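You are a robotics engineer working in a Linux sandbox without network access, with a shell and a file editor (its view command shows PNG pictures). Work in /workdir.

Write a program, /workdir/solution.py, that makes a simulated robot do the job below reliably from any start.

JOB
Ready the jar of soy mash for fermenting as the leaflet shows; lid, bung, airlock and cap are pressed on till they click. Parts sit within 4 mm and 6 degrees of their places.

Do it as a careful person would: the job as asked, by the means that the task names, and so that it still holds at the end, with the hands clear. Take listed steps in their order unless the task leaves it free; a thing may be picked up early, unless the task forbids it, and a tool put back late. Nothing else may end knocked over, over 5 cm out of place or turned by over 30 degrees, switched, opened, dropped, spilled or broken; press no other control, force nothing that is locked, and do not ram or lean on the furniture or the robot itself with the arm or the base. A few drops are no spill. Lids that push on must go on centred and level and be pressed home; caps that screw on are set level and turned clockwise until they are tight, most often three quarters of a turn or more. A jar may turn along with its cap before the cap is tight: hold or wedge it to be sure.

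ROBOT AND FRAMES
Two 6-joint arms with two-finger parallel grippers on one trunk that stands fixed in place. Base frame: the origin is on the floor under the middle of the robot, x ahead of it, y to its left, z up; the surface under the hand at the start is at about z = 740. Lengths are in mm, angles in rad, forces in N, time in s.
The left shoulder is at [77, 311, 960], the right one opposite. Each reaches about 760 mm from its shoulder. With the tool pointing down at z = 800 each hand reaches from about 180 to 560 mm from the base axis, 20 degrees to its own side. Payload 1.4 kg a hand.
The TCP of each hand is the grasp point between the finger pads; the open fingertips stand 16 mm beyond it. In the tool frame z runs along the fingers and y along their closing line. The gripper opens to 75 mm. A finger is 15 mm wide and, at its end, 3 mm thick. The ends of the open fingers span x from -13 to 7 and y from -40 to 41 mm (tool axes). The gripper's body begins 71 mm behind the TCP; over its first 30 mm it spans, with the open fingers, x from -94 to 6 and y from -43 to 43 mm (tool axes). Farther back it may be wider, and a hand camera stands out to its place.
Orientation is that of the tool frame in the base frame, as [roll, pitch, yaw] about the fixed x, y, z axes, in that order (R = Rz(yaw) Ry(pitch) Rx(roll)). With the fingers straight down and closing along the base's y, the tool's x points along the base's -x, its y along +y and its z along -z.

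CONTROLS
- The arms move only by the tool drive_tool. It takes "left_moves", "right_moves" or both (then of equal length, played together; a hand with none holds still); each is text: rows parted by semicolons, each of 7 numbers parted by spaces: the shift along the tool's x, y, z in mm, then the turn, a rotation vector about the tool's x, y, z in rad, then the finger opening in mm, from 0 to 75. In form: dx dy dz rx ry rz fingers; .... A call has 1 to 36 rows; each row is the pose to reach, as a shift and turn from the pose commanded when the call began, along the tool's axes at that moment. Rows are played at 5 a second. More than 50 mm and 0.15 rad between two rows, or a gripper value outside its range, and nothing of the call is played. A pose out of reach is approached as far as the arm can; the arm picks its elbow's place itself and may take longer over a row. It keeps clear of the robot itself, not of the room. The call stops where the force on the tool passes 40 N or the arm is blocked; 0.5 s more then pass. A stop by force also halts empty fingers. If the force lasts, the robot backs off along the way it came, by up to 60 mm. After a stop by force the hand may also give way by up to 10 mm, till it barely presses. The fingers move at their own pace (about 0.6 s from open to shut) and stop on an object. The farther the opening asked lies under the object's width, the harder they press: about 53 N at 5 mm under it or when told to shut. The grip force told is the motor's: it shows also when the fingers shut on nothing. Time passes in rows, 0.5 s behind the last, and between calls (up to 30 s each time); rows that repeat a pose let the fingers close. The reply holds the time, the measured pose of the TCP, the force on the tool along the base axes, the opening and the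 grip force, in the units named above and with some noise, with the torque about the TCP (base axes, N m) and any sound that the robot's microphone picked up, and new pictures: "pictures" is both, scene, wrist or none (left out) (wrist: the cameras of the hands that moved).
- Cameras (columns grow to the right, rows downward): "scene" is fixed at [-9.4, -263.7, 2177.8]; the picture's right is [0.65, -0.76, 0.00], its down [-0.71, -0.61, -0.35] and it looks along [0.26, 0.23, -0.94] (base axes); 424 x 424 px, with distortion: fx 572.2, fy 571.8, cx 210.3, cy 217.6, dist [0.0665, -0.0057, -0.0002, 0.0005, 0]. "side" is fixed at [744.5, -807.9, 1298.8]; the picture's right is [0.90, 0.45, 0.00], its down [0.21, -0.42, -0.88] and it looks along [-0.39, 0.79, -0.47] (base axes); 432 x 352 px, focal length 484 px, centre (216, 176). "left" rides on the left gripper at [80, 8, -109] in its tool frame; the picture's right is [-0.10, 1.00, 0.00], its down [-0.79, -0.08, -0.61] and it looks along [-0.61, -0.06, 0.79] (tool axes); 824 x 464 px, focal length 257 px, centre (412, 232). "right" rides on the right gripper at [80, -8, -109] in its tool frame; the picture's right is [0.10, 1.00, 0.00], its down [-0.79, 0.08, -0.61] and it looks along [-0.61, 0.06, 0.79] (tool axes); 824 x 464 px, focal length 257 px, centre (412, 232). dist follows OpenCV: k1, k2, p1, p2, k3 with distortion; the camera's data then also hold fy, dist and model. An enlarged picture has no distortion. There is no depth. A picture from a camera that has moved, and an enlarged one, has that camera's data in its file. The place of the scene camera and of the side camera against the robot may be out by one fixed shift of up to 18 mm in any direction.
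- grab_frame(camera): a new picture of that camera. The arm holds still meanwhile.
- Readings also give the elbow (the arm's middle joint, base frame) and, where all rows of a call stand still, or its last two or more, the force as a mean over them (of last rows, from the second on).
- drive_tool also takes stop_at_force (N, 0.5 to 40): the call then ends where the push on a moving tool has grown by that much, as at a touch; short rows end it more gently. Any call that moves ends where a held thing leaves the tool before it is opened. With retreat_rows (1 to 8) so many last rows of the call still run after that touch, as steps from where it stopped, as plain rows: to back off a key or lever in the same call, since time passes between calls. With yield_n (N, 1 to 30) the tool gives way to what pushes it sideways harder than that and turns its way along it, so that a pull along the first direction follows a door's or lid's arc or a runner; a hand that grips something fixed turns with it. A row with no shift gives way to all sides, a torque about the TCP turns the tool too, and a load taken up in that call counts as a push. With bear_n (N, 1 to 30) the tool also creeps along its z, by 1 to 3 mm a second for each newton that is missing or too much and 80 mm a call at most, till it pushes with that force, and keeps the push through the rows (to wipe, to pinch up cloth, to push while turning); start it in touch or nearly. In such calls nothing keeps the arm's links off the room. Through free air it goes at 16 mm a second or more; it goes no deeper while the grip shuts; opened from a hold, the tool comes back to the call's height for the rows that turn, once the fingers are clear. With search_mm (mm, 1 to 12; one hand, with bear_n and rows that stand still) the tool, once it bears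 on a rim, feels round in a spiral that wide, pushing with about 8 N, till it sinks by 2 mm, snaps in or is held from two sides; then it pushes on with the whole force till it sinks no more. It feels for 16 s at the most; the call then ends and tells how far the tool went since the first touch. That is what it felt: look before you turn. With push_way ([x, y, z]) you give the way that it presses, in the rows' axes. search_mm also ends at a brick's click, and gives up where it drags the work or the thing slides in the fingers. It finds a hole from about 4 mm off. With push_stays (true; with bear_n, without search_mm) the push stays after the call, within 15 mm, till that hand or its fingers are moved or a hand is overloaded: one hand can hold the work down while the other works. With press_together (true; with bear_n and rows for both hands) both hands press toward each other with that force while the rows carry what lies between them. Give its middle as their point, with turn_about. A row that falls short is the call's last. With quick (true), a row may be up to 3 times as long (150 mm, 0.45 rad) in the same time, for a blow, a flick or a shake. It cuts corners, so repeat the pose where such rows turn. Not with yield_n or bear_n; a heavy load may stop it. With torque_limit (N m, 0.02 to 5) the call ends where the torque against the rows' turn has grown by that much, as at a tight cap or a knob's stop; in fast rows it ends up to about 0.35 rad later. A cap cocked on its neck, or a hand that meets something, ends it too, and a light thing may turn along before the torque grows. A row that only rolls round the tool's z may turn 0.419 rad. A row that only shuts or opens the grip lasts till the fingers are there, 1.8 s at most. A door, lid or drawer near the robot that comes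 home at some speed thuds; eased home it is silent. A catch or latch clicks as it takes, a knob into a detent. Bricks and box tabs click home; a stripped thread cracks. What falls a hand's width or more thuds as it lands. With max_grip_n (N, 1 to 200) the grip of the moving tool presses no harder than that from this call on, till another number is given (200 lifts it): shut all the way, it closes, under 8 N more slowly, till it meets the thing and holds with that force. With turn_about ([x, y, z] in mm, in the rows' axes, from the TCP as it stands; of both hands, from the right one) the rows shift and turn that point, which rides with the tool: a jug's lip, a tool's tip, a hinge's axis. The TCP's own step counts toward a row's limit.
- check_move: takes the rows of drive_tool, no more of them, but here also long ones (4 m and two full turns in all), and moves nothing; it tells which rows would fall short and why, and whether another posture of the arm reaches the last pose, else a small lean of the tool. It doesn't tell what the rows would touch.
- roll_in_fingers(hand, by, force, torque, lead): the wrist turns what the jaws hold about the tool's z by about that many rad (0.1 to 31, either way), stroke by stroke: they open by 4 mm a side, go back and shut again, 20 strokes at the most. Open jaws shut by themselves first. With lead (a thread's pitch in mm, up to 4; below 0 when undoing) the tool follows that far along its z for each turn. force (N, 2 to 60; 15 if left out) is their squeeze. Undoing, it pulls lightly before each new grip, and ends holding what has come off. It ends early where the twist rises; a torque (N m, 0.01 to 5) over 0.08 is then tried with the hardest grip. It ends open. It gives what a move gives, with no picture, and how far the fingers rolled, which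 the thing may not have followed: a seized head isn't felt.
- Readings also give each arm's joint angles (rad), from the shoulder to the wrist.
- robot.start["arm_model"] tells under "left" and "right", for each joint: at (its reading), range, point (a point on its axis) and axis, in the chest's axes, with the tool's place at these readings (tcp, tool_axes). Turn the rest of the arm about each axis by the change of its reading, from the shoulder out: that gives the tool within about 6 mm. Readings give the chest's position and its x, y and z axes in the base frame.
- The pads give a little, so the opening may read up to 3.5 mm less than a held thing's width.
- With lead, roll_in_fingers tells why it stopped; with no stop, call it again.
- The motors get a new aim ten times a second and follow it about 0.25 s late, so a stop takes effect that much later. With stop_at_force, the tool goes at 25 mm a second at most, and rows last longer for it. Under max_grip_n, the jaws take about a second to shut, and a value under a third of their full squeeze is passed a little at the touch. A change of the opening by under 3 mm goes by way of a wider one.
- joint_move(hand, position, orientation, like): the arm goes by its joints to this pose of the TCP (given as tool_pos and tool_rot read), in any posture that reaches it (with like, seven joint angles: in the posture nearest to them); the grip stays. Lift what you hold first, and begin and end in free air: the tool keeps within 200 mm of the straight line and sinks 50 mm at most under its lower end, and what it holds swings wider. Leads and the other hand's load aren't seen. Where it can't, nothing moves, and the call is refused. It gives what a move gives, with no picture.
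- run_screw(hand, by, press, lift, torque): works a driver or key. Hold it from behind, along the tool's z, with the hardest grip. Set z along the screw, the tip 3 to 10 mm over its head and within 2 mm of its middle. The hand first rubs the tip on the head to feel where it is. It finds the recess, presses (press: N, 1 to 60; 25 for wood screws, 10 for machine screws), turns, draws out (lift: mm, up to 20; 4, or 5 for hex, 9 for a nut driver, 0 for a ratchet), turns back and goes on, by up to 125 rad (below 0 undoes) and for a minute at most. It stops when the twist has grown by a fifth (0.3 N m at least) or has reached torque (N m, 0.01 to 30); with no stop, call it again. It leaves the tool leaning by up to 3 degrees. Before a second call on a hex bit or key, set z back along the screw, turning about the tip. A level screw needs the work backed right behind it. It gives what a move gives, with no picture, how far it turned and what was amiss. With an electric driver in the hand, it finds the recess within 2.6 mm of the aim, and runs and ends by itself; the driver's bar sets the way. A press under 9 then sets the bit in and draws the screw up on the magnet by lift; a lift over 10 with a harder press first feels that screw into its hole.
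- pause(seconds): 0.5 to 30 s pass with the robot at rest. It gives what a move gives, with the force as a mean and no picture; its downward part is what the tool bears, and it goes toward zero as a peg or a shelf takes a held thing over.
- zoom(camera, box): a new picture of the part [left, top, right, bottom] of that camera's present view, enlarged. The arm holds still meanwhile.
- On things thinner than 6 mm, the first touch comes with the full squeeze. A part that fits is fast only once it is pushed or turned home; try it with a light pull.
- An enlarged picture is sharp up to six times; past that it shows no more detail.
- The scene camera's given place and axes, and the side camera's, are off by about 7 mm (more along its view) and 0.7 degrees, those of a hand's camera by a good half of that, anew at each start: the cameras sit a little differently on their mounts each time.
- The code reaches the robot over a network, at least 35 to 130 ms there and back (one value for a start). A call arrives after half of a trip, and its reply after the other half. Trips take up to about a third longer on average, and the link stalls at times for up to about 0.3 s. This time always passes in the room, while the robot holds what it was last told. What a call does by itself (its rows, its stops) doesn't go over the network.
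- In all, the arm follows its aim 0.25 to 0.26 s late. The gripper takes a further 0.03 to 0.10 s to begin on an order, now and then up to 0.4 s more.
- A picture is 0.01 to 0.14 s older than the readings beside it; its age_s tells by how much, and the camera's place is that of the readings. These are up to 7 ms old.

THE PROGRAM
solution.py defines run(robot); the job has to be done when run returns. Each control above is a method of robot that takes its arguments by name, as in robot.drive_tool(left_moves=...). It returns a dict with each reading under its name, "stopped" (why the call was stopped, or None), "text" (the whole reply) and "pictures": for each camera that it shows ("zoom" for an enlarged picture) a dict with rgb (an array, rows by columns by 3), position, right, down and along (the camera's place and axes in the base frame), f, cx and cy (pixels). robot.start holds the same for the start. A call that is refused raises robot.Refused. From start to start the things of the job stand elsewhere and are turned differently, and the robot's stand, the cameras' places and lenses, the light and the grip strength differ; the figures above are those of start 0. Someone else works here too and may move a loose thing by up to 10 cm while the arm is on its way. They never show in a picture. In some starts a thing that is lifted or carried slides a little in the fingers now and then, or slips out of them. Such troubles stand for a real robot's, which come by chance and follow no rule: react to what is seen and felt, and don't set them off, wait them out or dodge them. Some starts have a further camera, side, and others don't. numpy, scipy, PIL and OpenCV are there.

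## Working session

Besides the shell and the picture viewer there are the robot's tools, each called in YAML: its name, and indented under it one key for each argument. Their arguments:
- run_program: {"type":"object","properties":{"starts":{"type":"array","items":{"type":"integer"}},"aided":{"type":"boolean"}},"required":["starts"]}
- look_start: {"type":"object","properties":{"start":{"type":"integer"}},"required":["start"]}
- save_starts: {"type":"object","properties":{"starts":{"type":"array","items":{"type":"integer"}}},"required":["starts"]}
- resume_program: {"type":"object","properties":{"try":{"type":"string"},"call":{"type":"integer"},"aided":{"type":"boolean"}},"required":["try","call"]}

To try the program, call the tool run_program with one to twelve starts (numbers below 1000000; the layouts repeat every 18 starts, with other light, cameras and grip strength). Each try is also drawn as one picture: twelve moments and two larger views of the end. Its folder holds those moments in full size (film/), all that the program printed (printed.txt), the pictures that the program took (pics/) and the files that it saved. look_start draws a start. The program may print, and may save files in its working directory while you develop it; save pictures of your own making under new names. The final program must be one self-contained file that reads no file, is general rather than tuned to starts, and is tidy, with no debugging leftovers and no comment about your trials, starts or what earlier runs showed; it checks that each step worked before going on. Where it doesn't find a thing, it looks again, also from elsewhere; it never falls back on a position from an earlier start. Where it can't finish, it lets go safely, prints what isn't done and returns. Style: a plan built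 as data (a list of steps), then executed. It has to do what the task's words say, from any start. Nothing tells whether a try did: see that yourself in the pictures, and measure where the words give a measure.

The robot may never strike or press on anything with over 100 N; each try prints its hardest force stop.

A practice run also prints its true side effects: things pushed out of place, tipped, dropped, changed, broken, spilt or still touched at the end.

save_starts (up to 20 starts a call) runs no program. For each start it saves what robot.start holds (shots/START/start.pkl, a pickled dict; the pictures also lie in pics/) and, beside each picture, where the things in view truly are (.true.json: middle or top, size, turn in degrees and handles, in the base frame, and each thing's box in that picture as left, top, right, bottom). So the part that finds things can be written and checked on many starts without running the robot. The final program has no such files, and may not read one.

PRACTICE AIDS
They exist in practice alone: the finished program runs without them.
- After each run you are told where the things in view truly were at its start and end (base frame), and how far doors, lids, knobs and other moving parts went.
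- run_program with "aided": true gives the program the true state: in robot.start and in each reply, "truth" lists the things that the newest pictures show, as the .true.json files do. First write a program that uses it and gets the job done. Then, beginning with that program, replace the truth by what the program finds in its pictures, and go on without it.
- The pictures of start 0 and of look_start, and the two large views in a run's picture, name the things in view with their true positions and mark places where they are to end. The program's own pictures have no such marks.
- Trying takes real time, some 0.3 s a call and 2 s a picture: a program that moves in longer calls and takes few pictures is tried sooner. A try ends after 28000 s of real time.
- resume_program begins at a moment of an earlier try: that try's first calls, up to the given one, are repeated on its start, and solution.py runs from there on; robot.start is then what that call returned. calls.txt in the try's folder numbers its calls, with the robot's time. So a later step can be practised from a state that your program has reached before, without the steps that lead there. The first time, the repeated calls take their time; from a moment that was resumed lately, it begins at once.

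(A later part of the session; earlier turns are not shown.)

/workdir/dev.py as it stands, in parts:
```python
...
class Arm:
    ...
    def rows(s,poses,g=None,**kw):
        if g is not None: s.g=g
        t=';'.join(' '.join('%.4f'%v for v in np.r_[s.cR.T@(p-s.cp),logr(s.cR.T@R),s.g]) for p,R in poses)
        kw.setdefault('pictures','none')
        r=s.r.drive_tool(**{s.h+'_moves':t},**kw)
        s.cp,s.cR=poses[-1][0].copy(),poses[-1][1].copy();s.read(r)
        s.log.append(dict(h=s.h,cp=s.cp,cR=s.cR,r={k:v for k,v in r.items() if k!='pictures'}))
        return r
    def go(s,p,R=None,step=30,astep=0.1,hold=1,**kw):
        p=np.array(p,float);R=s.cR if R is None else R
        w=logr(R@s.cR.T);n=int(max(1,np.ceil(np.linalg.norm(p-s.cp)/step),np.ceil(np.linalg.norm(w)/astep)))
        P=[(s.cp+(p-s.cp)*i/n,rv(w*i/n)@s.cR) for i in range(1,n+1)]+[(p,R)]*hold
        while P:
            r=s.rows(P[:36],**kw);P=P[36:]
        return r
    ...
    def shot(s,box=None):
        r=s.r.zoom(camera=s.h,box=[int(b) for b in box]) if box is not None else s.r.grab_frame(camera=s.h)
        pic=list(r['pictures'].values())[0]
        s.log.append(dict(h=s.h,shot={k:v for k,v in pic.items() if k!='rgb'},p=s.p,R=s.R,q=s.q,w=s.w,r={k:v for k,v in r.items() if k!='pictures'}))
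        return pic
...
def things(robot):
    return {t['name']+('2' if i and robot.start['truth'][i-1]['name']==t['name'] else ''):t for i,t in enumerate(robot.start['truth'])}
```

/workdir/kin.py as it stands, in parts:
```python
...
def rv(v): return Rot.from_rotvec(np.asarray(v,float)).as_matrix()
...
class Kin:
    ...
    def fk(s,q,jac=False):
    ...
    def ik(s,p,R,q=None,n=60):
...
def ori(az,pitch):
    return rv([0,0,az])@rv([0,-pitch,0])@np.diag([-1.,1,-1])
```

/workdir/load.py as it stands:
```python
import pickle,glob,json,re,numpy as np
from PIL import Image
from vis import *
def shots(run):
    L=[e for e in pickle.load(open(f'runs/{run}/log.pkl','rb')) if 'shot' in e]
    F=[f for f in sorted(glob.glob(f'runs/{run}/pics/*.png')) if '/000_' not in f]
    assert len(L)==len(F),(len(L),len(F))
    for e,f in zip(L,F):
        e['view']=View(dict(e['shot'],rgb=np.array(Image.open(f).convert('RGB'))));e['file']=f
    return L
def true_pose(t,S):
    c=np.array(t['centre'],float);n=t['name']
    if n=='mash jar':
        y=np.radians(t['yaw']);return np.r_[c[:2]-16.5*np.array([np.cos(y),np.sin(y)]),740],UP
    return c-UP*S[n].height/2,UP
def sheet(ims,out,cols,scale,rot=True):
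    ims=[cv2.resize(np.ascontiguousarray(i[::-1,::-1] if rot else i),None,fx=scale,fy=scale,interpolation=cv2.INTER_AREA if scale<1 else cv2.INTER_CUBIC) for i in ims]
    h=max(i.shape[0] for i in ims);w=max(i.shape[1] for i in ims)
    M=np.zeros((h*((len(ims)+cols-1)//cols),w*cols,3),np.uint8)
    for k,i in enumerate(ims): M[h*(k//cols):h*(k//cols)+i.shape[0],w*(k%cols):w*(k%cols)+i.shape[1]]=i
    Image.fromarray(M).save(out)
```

View /tmp/a.png

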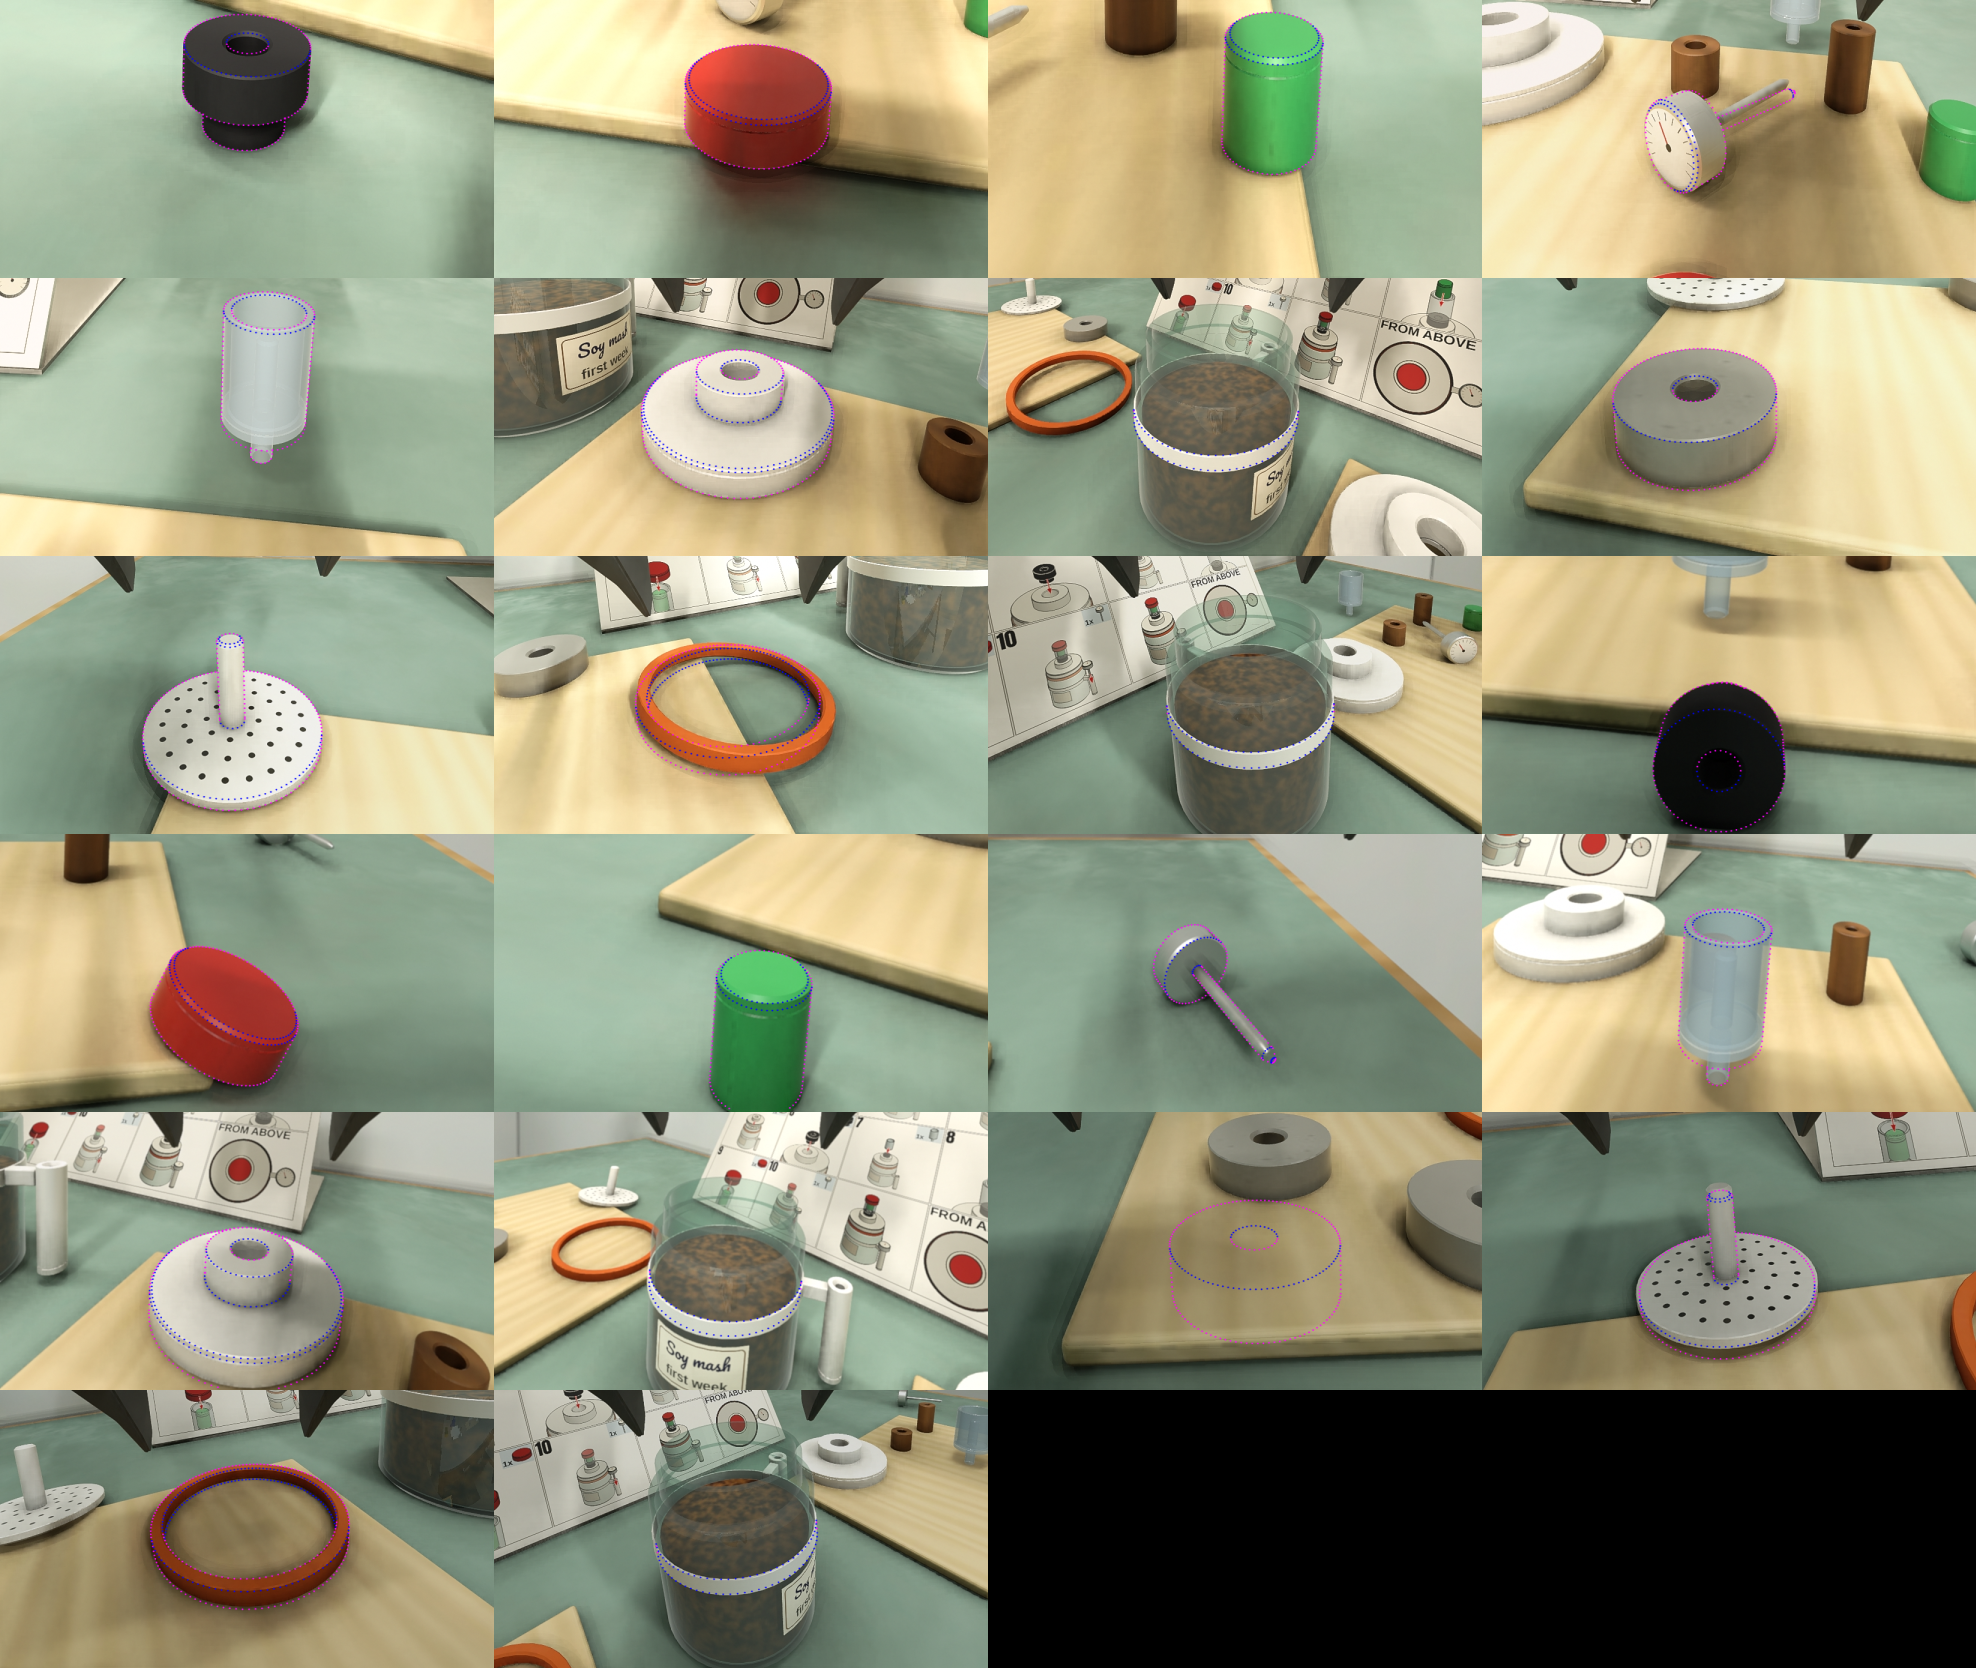

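```bash
cd /workdir; cat > solution.py <<'E'
import sys,os,time
sys.path.insert(0,'/workdir')
from dev import *
def run(robot):
    np.set_printoptions(suppress=True,linewidth=200)
    log=[];A={h:Arm(robot,h,log) for h in('left','right')};T=things(robot)
    t0=time.time();rng=np.random.default_rng(1)
    for h,sg in (('right',-1),('left',1)):
        A[h].go([280,sg*450,990],ori(0,0))
    for h,sg in (('right',-1),('left',1)):
        a=A[h];home=a.cp.copy(),a.cR.copy()
        for g in (75,40,12,0):
            a.go(a.cp,g=g,hold=5);a.shot([300,150,560,340]);log[-1]['name']='fingers'
        a.go(a.cp,g=75,hold=4)
        n=0
        while n<26:
            p=np.array([rng.uniform(280,560),sg*rng.uniform(-60,420),rng.uniform(900,1020)])
            az0=np.arctan2(p[1]-sg*300,p[0]-60)
            az=az0+rng.uniform(-0.7,0.7);pit=rng.uniform(-0.3,0.8)
            R=ori(az,pit)@rv([rng.uniform(-.2,.2),0,0])
            q,e=a.k.ik(p,R,a.q)
            if e>0.5 or min((q-a.k.lim[:,0]).min(),(a.k.lim[:,1]-q).min())<0.25: continue
            if abs(np.arctan2(-p[1],650-p[0])-az)>0.8: continue
            q0,_=a.k.ik(a.cp,a.cR,a.q);m=int(np.abs(q-q0).max()/0.06)+1
            P=[a.k.fk(q0+(q-q0)*i/m) for i in range(1,m+1)]
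            if min(x[0][2] for x in P)<890 or m>30: continue
            a.rows(P+P[-1:]);a.shot();log[-1]['name']='cal';n+=1
            if n%4==0:
                for k in range(2):
                    a.go(a.cp+rng.uniform(-8,8,3),rv(rng.uniform(-.03,.03,3))@a.cR);a.shot();log[-1]['name']='cal'
        a.go([400,sg*300,1000],ori(0,0.2));a.go(*home)
    l,r=A['left'],A['right']
    r.go([380,-130,960],ori(1.2,0.5));r.go([380,-110,980],ori(1.5,0.8))
    for az in (0,-0.8,-1.57):
        l.go([380,140,930],ori(az,0));r.shot();log[-1].update(name='grip',op=l.p,oR=l.R)
    print('real',time.time()-t0)
    pickle.dump(log,open('log.pkl','wb'))
E
```

```text
(no output)
```

run_program:
  starts: [1,2,9,17]

```text
start 1: the program crashed; ended at 0 s after 0 calls; force stops 0; side effects: none; picture: runs/005_start1/film.png
truly, at the start (base frame, mm): mash jar middle [538.0, -53.0, 800.0], turned -87.0 degrees; pressing plate middle [646.0, 280.0, 771.0], turned -76.0 degrees; stoneware weight middle [473.0, 285.0, 758.0], turned -90.0 degrees; stoneware weight middle [473.0, 195.0, 758.0], turned -90.0 degrees; sealing ring middle [568.0, 115.0, 754.0], turned -90.0 degrees; airlock float middle [563.0, -472.0, 754.0], turned -78.0 degrees; dial thermometer middle [294.0, -205.0, 774.0], turned -134.0 degrees; jar lid middle [567.0, -228.0, 765.0], turned -89.0 degrees; bored bung middle [452.0, -266.0, 761.0], turned 169.0 degrees; airlock middle [442.0, -358.0, 783.0], turned -1.0 degrees; airlock cap middle [649.0, -425.0, 747.0], turned -134.0 degrees; weight board middle [533.0, 190.0, 745.0], turned -90.0 degrees; airlock board middle [530.0, -308.0, 765.0], turned -89.0 degrees
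truly, at the end (base frame, mm): mash jar middle [538.0, -53.0, 800.0], turned -87.0 degrees; pressing plate middle [646.0, 280.0, 771.0], turned -76.0 degrees; stoneware weight middle [473.0, 285.0, 758.0], turned -90.0 degrees; stoneware weight middle [473.0, 195.0, 758.0], turned -90.0 degrees; sealing ring middle [568.0, 115.0, 754.0], turned -90.0 degrees; airlock float middle [563.0, -472.0, 754.0], turned -78.0 degrees; dial thermometer middle [294.0, -205.0, 774.0], turned -134.0 degrees; jar lid middle [567.0, -228.0, 765.0], turned -89.0 degrees; bored bung middle [452.0, -266.0, 761.0], turned 169.0 degrees; airlock middle [442.0, -358.0, 783.0], turned -1.0 degrees; airlock cap middle [649.0, -425.0, 747.0], turned -134.0 degrees; weight board middle [533.0, 190.0, 745.0], turned -90.0 degrees; airlock board middle [530.0, -308.0, 765.0], turned -89.0 degrees
Traceback (most recent call last):
  File "solution.py", line 6, in run
    log=[];A={h:Arm(robot,h,log) for h in('left','right')};T=things(robot)
                                                             ~~~~~~^^^^^^^
  File "/workdir/dev.py", line 38, in things
    return {t['name']+('2' if i and robot.start['truth'][i-1]['name']==t['name'] else ''):t for i,t in enumerate(robot.start['truth'])}
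                                                                                                                 ~~~~~~~~~~~^^^^^^^^^
KeyError: 'truth'

start 2: the program crashed; ended at 0 s after 0 calls; force stops 0; side effects: none; picture: runs/005_start2/film.png
truly, at the start (base frame, mm): mash jar middle [514.0, 45.0, 800.0], turned -82.0 degrees; pressing plate middle [528.0, 380.0, 773.0], turned -90.0 degrees; stoneware weight middle [423.0, 385.0, 758.0], turned -90.0 degrees; stoneware weight middle [423.0, 295.0, 758.0], turned -90.0 degrees; sealing ring middle [518.0, 215.0, 754.0], turned -90.0 degrees; airlock float middle [583.0, -372.0, 754.0], turned -101.0 degrees; dial thermometer middle [238.0, -96.0, 750.0], turned -108.0 degrees; jar lid middle [529.0, -148.0, 765.0], turned -19.0 degrees; bored bung middle [394.0, -254.0, 761.0], turned 5.0 degrees; airlock middle [574.0, -250.0, 783.0], turned 23.0 degrees; airlock cap middle [329.0, -120.0, 747.0], turned 49.0 degrees; weight board middle [483.0, 290.0, 745.0], turned -90.0 degrees; airlock board middle [483.0, -210.0, 765.0], turned -90.0 degrees
truly, at the end (base frame, mm): mash jar middle [514.0, 45.0, 800.0], turned -82.0 degrees; pressing plate middle [528.0, 380.0, 773.0], turned -90.0 degrees; stoneware weight middle [423.0, 385.0, 758.0], turned -90.0 degrees; stoneware weight middle [423.0, 295.0, 758.0], turned -90.0 degrees; sealing ring middle [518.0, 215.0, 754.0], turned -90.0 degrees; airlock float middle [583.0, -372.0, 754.0], turned -101.0 degrees; dial thermometer middle [238.0, -96.0, 750.0], turned -108.0 degrees; jar lid middle [529.0, -148.0, 765.0], turned -19.0 degrees; bored bung middle [394.0, -254.0, 761.0], turned 5.0 degrees; airlock middle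 [574.0, -250.0, 783.0], turned 23.0 degrees; airlock cap middle [329.0, -120.0, 747.0], turned 49.0 degrees; weight board middle [483.0, 290.0, 745.0], turned -90.0 degrees; airlock board middle [483.0, -210.0, 765.0], turned -90.0 degrees
Traceback (most recent call last):
  File "solution.py", line 6, in run
    log=[];A={h:Arm(robot,h,log) for h in('left','right')};T=things(robot)
                                                             ~~~~~~^^^^^^^
  File "/workdir/dev.py", line 38, in things
    return {t['name']+('2' if i and robot.start['truth'][i-1]['name']==t['name'] else ''):t for i,t in enumerate(robot.start['truth'])}
                                                                                                                 ~~~~~~~~~~~^^^^^^^^^
KeyError: 'truth'

start 9: the program crashed; ended at 0 s after 0 calls; force stops 0; side effects: none; picture: runs/005_start9/film.png
truly, at the start (base frame, mm): mash jar middle [560.0, 33.0, 800.0], turned -99.0 degrees; pressing plate middle [609.0, 441.0, 769.0], turned 25.0 degrees; stoneware weight middle [465.0, 364.0, 758.0], turned -89.0 degrees; stoneware weight middle [467.0, 274.0, 758.0], turned -89.0 degrees; sealing ring middle [564.0, 196.0, 754.0], turned -89.0 degrees; airlock float middle [660.0, -331.0, 754.0], turned -11.0 degrees; dial thermometer middle [347.0, -229.0, 750.0], turned 54.0 degrees; jar lid middle [572.0, -156.0, 765.0], turned 81.0 degrees; bored bung middle [488.0, -250.0, 761.0], turned 140.0 degrees; airlock middle [373.0, -117.0, 773.0], turned -27.0 degrees; airlock cap middle [490.0, -330.0, 757.0], turned 129.0 degrees; weight board middle [527.0, 271.0, 745.0], turned -89.0 degrees; airlock board middle [533.0, -210.0, 765.0], turned -90.0 degrees
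truly, at the end (base frame, mm): mash jar middle [560.0, 33.0, 800.0], turned -99.0 degrees; pressing plate middle [609.0, 441.0, 769.0], turned 25.0 degrees; stoneware weight middle [465.0, 364.0, 758.0], turned -89.0 degrees; stoneware weight middle [467.0, 274.0, 758.0], turned -89.0 degrees; sealing ring middle [564.0, 196.0, 754.0], turned -89.0 degrees; airlock float middle [660.0, -331.0, 754.0], turned -11.0 degrees; dial thermometer middle [347.0, -229.0, 750.0], turned 54.0 degrees; jar lid middle [572.0, -156.0, 765.0], turned 81.0 degrees; bored bung middle [488.0, -250.0, 761.0], turned 140.0 degrees; airlock middle [373.0, -117.0, 773.0], turned -27.0 degrees; airlock cap middle [490.0, -330.0, 757.0], turned 129.0 degrees; weight board middle [527.0, 271.0, 745.0], turned -89.0 degrees; airlock board middle [533.0, -210.0, 765.0], turned -90.0 degrees
Traceback (most recent call last):
  File "solution.py", line 6, in run
    log=[];A={h:Arm(robot,h,log) for h in('left','right')};T=things(robot)
                                                             ~~~~~~^^^^^^^
  File "/workdir/dev.py", line 38, in things
    return {t['name']+('2' if i and robot.start['truth'][i-1]['name']==t['name'] else ''):t for i,t in enumerate(robot.start['truth'])}
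                                                                                                                 ~~~~~~~~~~~^^^^^^^^^
KeyError: 'truth'

start 17: the program crashed; ended at 0 s after 0 calls; force stops 0; side effects: none; picture: runs/005_start17/film.png
truly, at the start (base frame, mm): mash jar middle [509.0, 50.0, 800.0], turned -98.0 degrees; pressing plate middle [620.0, 399.0, 763.0], turned -76.0 degrees; stoneware weight middle [423.0, 385.0, 758.0], turned -90.0 degrees; stoneware weight middle [423.0, 295.0, 758.0], turned -90.0 degrees; sealing ring middle [518.0, 215.0, 754.0], turned -90.0 degrees; airlock float middle [337.0, -194.0, 754.0], turned 86.0 degrees; dial thermometer middle [547.0, -272.0, 766.0], turned -108.0 degrees; jar lid middle [526.0, -116.0, 765.0], turned 38.0 degrees; bored bung middle [347.0, -315.0, 751.0], turned 135.0 degrees; airlock middle [554.0, -405.0, 773.0], turned 107.0 degrees; airlock cap middle [451.0, -321.0, 757.0], turned -138.0 degrees; weight board middle [483.0, 290.0, 745.0], turned -90.0 degrees; airlock board middle [483.0, -210.0, 765.0], turned -90.0 degrees
truly, at the end (base frame, mm): mash jar middle [509.0, 50.0, 800.0], turned -98.0 degrees; pressing plate middle [620.0, 399.0, 763.0], turned -76.0 degrees; stoneware weight middle [423.0, 385.0, 758.0], turned -90.0 degrees; stoneware weight middle [423.0, 295.0, 758.0], turned -90.0 degrees; sealing ring middle [518.0, 215.0, 754.0], turned -90.0 degrees; airlock float middle [337.0, -194.0, 754.0], turned 86.0 degrees; dial thermometer middle [547.0, -272.0, 766.0], turned -108.0 degrees; jar lid middle [526.0, -116.0, 765.0], turned 38.0 degrees; bored bung middle [347.0, -315.0, 751.0], turned 135.0 degrees; airlock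 middle [554.0, -405.0, 773.0], turned 107.0 degrees; airlock cap middle [451.0, -321.0, 757.0], turned -138.0 degrees; weight board middle [483.0, 290.0, 745.0], turned -90.0 degrees; airlock board middle [483.0, -210.0, 765.0], turned -90.0 degrees
Traceback (most recent call last):
  File "solution.py", line 6, in run
    log=[];A={h:Arm(robot,h,log) for h in('left','right')};T=things(robot)
                                                             ~~~~~~^^^^^^^
  File "/workdir/dev.py", line 38, in things
    return {t['name']+('2' if i and robot.start['truth'][i-1]['name']==t['name'] else ''):t for i,t in enumerate(robot.start['truth'])}
                                                                                                                 ~~~~~~~~~~~^^^^^^^^^
KeyError: 'truth'
```

```bash
cd /workdir; ls runs; d=$(ls -d runs/*start2 | tail -1);python3 - <<'E'
from load import *
L=shots('005_start2')
sheet([e['view'].rgb.astype(np.uint8) for e in L if e['name']=='grip']+[e['view'].rgb.astype(np.uint8) for e in L if e['name']=='fingers'][:3],'/tmp/a.png',2,1.1)
E
```

```text
002_start0
003_start0
004_start0
004_start6
005_start1
005_start17
005_start2
005_start9Traceback (most recent call last):
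  File "<stdin>", line 2, in <module>
  File "/workdir/load.py", line 5, in shots
    L=[e for e in pickle.load(open(f'runs/{run}/log.pkl','rb')) if 'shot' in e]
                              ~~~~^^^^^^^^^^^^^^^^^^^^^^^^^^^^
FileNotFoundError: [Errno 2] No such file or directory: 'runs/005_start2/log.pkl'
```

View /tmp/a.png

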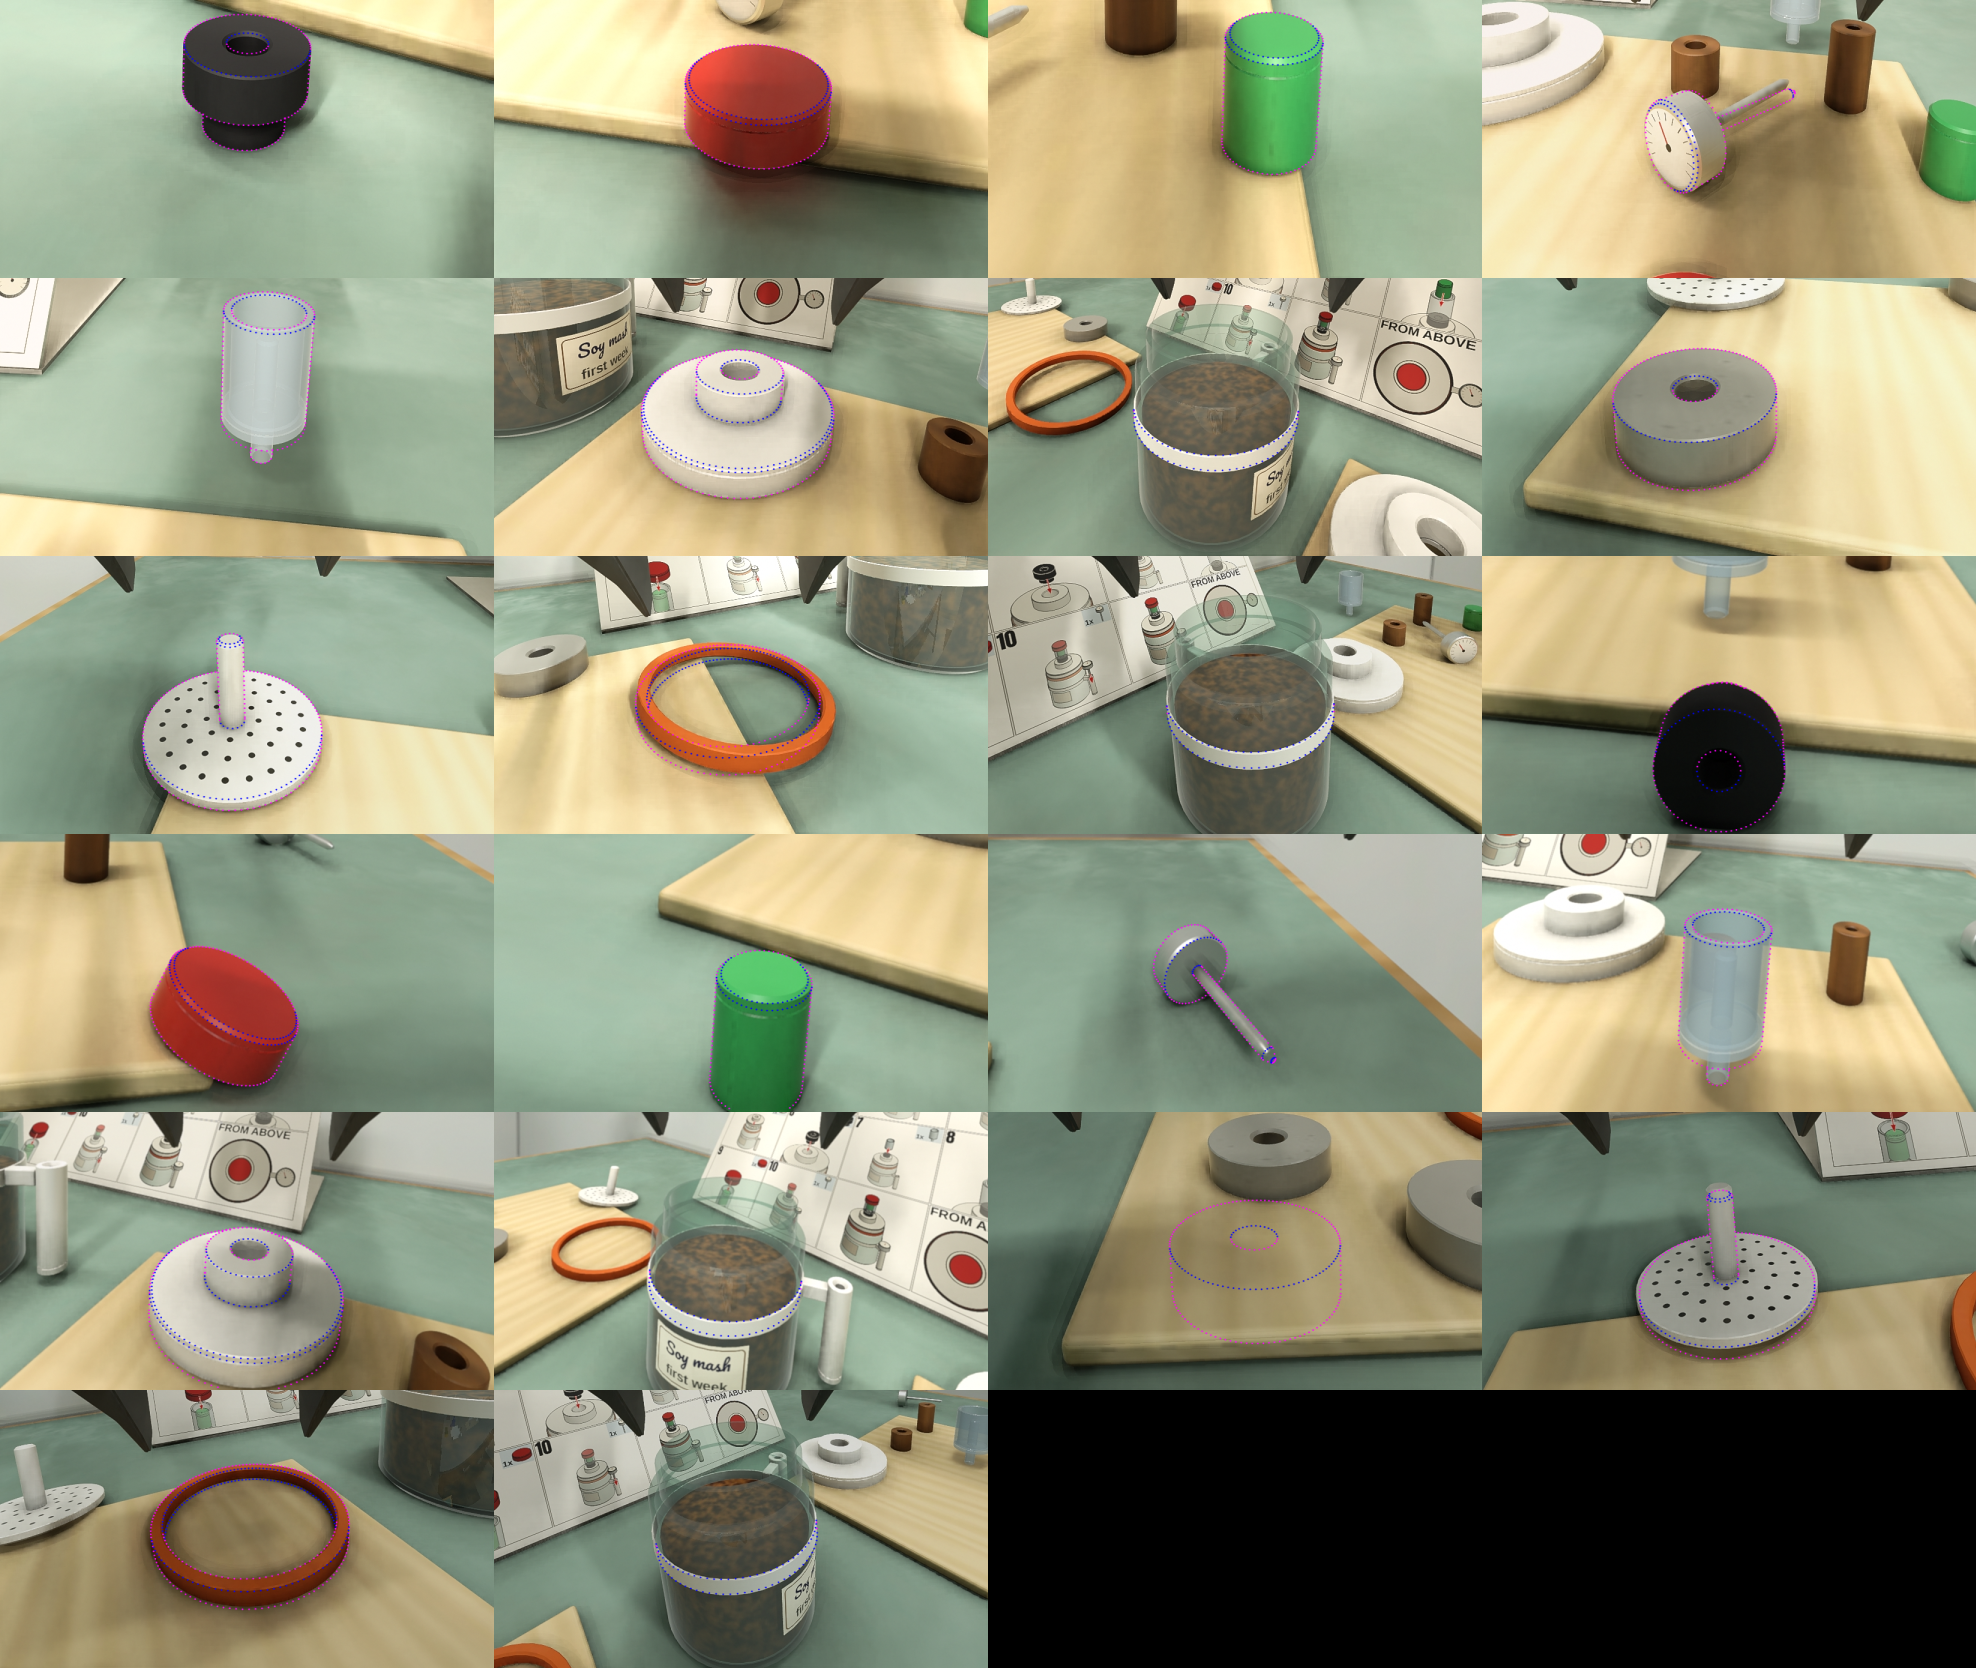

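run_program:
  starts: [1,2,9,17]
  aided: true

```text
start 1: the program ran to its end; ended at 254 s after 184 calls; force stops 0; side effects: none; picture: runs/006_start1/film.png
truly, at the start (base frame, mm): mash jar middle [538.0, -53.0, 800.0], turned -87.0 degrees; pressing plate middle [646.0, 280.0, 771.0], turned -76.0 degrees; stoneware weight middle [473.0, 285.0, 758.0], turned -90.0 degrees; stoneware weight middle [473.0, 195.0, 758.0], turned -90.0 degrees; sealing ring middle [568.0, 115.0, 754.0], turned -90.0 degrees; airlock float middle [563.0, -472.0, 754.0], turned -78.0 degrees; dial thermometer middle [294.0, -205.0, 774.0], turned -134.0 degrees; jar lid middle [567.0, -228.0, 765.0], turned -89.0 degrees; bored bung middle [452.0, -266.0, 761.0], turned 169.0 degrees; airlock middle [442.0, -358.0, 783.0], turned -1.0 degrees; airlock cap middle [649.0, -425.0, 747.0], turned -134.0 degrees; weight board middle [533.0, 190.0, 745.0], turned -90.0 degrees; airlock board middle [530.0, -308.0, 765.0], turned -89.0 degrees
truly, at the end (base frame, mm): mash jar middle [538.0, -53.0, 800.0], turned -87.0 degrees; pressing plate middle [646.0, 280.0, 771.0], turned -76.0 degrees; stoneware weight middle [473.0, 285.0, 758.0], turned -90.0 degrees; stoneware weight middle [473.0, 195.0, 758.0], turned -90.0 degrees; sealing ring middle [568.0, 115.0, 754.0], turned -90.0 degrees; airlock float middle [563.0, -472.0, 754.0], turned -78.0 degrees; dial thermometer middle [294.0, -205.0, 774.0], turned -134.0 degrees; jar lid middle [567.0, -228.0, 765.0], turned -89.0 degrees; bored bung middle [452.0, -266.0, 761.0], turned 169.0 degrees; airlock middle [442.0, -358.0, 783.0], turned -1.0 degrees; airlock cap middle [649.0,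 -425.0, 747.0], turned -134.0 degrees; weight board middle [533.0, 190.0, 745.0], turned -90.0 degrees; airlock board middle [530.0, -308.0, 765.0], turned -89.0 degrees; jar leaflet middle [778.0, -33.0, 873.0], turned -83.0 degrees
real 347.37423634529114

start 2: the program ran to its end; ended at 247 s after 184 calls; force stops 0; side effects: none; picture: runs/006_start2/film.png
truly, at the start (base frame, mm): mash jar middle [514.0, 45.0, 800.0], turned -82.0 degrees; pressing plate middle [528.0, 380.0, 773.0], turned -90.0 degrees; stoneware weight middle [423.0, 385.0, 758.0], turned -90.0 degrees; stoneware weight middle [423.0, 295.0, 758.0], turned -90.0 degrees; sealing ring middle [518.0, 215.0, 754.0], turned -90.0 degrees; airlock float middle [583.0, -372.0, 754.0], turned -101.0 degrees; dial thermometer middle [238.0, -96.0, 750.0], turned -108.0 degrees; jar lid middle [529.0, -148.0, 765.0], turned -19.0 degrees; bored bung middle [394.0, -254.0, 761.0], turned 5.0 degrees; airlock middle [574.0, -250.0, 783.0], turned 23.0 degrees; airlock cap middle [329.0, -120.0, 747.0], turned 49.0 degrees; weight board middle [483.0, 290.0, 745.0], turned -90.0 degrees; airlock board middle [483.0, -210.0, 765.0], turned -90.0 degrees
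truly, at the end (base frame, mm): mash jar middle [514.0, 45.0, 800.0], turned -82.0 degrees; pressing plate middle [528.0, 380.0, 773.0], turned -90.0 degrees; stoneware weight middle [423.0, 385.0, 758.0], turned -90.0 degrees; stoneware weight middle [423.0, 295.0, 758.0], turned -90.0 degrees; sealing ring middle [518.0, 215.0, 754.0], turned -90.0 degrees; airlock float middle [583.0, -372.0, 754.0], turned -101.0 degrees; dial thermometer middle [238.0, -96.0, 750.0], turned -108.0 degrees; jar lid middle [529.0, -148.0, 765.0], turned -19.0 degrees; bored bung middle [394.0, -254.0, 761.0], turned 5.0 degrees; airlock middle [574.0, -250.0, 783.0], turned 23.0 degrees; airlock cap middle [329.0, -120.0, 747.0], turned 49.0 degrees; weight board middle [483.0, 290.0, 745.0], turned -90.0 degrees; airlock board middle [483.0, -210.0, 765.0], turned -90.0 degrees; jar leaflet middle [743.0, 95.0, 873.0], turned -96.0 degrees
real 333.8951668739319

start 9: the program ran to its end; ended at 241 s after 184 calls; force stops 0; side effects: none; picture: runs/006_start9/film.png
truly, at the start (base frame, mm): mash jar middle [560.0, 33.0, 800.0], turned -99.0 degrees; pressing plate middle [609.0, 441.0, 769.0], turned 25.0 degrees; stoneware weight middle [465.0, 364.0, 758.0], turned -89.0 degrees; stoneware weight middle [467.0, 274.0, 758.0], turned -89.0 degrees; sealing ring middle [564.0, 196.0, 754.0], turned -89.0 degrees; airlock float middle [660.0, -331.0, 754.0], turned -11.0 degrees; dial thermometer middle [347.0, -229.0, 750.0], turned 54.0 degrees; jar lid middle [572.0, -156.0, 765.0], turned 81.0 degrees; bored bung middle [488.0, -250.0, 761.0], turned 140.0 degrees; airlock middle [373.0, -117.0, 773.0], turned -27.0 degrees; airlock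 cap middle [490.0, -330.0, 757.0], turned 129.0 degrees; weight board middle [527.0, 271.0, 745.0], turned -89.0 degrees; airlock board middle [533.0, -210.0, 765.0], turned -90.0 degrees
truly, at the end (base frame, mm): mash jar middle [560.0, 33.0, 800.0], turned -99.0 degrees; pressing plate middle [609.0, 441.0, 769.0], turned 25.0 degrees; stoneware weight middle [465.0, 364.0, 758.0], turned -89.0 degrees; stoneware weight middle [467.0, 274.0, 758.0], turned -89.0 degrees; sealing ring middle [564.0, 196.0, 754.0], turned -89.0 degrees; airlock float middle [660.0, -331.0, 754.0], turned -11.0 degrees; dial thermometer middle [347.0, -229.0, 750.0], turned 54.0 degrees; jar lid middle [572.0, -156.0, 765.0], turned 81.0 degrees; bored bung middle [488.0, -250.0, 761.0], turned 140.0 degrees; airlock middle [373.0, -117.0, 773.0], turned -27.0 degrees; airlock cap middle [490.0, -330.0, 757.0], turned 129.0 degrees; weight board middle [527.0, 271.0, 745.0], turned -89.0 degrees; airlock board middle [533.0, -210.0, 765.0], turned -90.0 degrees; gift box lid middle [388.0, 193.0, 581.0], turned to 0.0 degrees (shut 90.0, open 0.0); gift box left lid wing middle [284.0, 196.0, 581.0], turned to 0.0 degrees (shut 90.0, open 0.0); gift box lid flap middle [388.0, 285.0, 581.0], turned to 0.0 degrees (shut 90.0, open 0.0)
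truly, parts that move: gift box lid turns from 90 (shut) to 0 (open) degrees: 0 at the start, 0 to 0 on the way, 0 at the end; gift box left lid wing turns from 90 (shut) to 0 (open) degrees: 0 at the start, 0 to 0 on the way, 0 at the end; gift box lid flap turns from 90 (shut) to 0 (open) degrees: 0 at the start, 0 to 0 on the way, 0 at the end
real 330.6311357021332

start 17: the program ran to its end; ended at 250 s after 184 calls; force stops 0; side effects: none; picture: runs/006_start17/film.png
truly, at the start (base frame, mm): mash jar middle [509.0, 50.0, 800.0], turned -98.0 degrees; pressing plate middle [620.0, 399.0, 763.0], turned -76.0 degrees; stoneware weight middle [423.0, 385.0, 758.0], turned -90.0 degrees; stoneware weight middle [423.0, 295.0, 758.0], turned -90.0 degrees; sealing ring middle [518.0, 215.0, 754.0], turned -90.0 degrees; airlock float middle [337.0, -194.0, 754.0], turned 86.0 degrees; dial thermometer middle [547.0, -272.0, 766.0], turned -108.0 degrees; jar lid middle [526.0, -116.0, 765.0], turned 38.0 degrees; bored bung middle [347.0, -315.0, 751.0], turned 135.0 degrees; airlock middle [554.0, -405.0, 773.0], turned 107.0 degrees; airlock cap middle [451.0, -321.0, 757.0], turned -138.0 degrees; weight board middle [483.0, 290.0, 745.0], turned -90.0 degrees; airlock board middle [483.0, -210.0, 765.0], turned -90.0 degrees
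truly, at the end (base frame, mm): mash jar middle [509.0, 50.0, 800.0], turned -98.0 degrees; pressing plate middle [620.0, 399.0, 763.0], turned -76.0 degrees; stoneware weight middle [423.0, 385.0, 758.0], turned -90.0 degrees; stoneware weight middle [423.0, 295.0, 758.0], turned -90.0 degrees; sealing ring middle [518.0, 215.0, 754.0], turned -90.0 degrees; airlock float middle [337.0, -194.0, 754.0], turned 86.0 degrees; dial thermometer middle [547.0, -272.0, 766.0], turned -108.0 degrees; jar lid middle [526.0, -116.0, 765.0], turned 38.0 degrees; bored bung middle [347.0, -315.0, 751.0], turned 135.0 degrees; airlock middle [554.0, -405.0, 773.0], turned 107.0 degrees; airlock cap middle [451.0, -321.0, 757.0], turned -138.0 degrees; weight board middle [483.0, 290.0, 745.0], turned -90.0 degrees; airlock board middle [483.0, -210.0, 765.0], turned -90.0 degrees; jar leaflet middle [751.0, 74.0, 873.0], turned -98.0 degrees
real 331.78475284576416
```

```bash
cd /workdir; rm -f /tmp/a.png; ls runs;python3 - <<'E'
from load import *
L=shots('006_start2')
sheet([e['view'].rgb.astype(np.uint8) for e in L if e['name']=='grip']+[e['view'].rgb.astype(np.uint8) for e in L if e['name']=='fingers'][:3],'/tmp/a.png',2,1.1)
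E
```

```text
002_start0
003_start0
004_start0
004_start6
005_start1
005_start17
005_start2
005_start9
006_start1
006_start17
006_start2
006_start9
```

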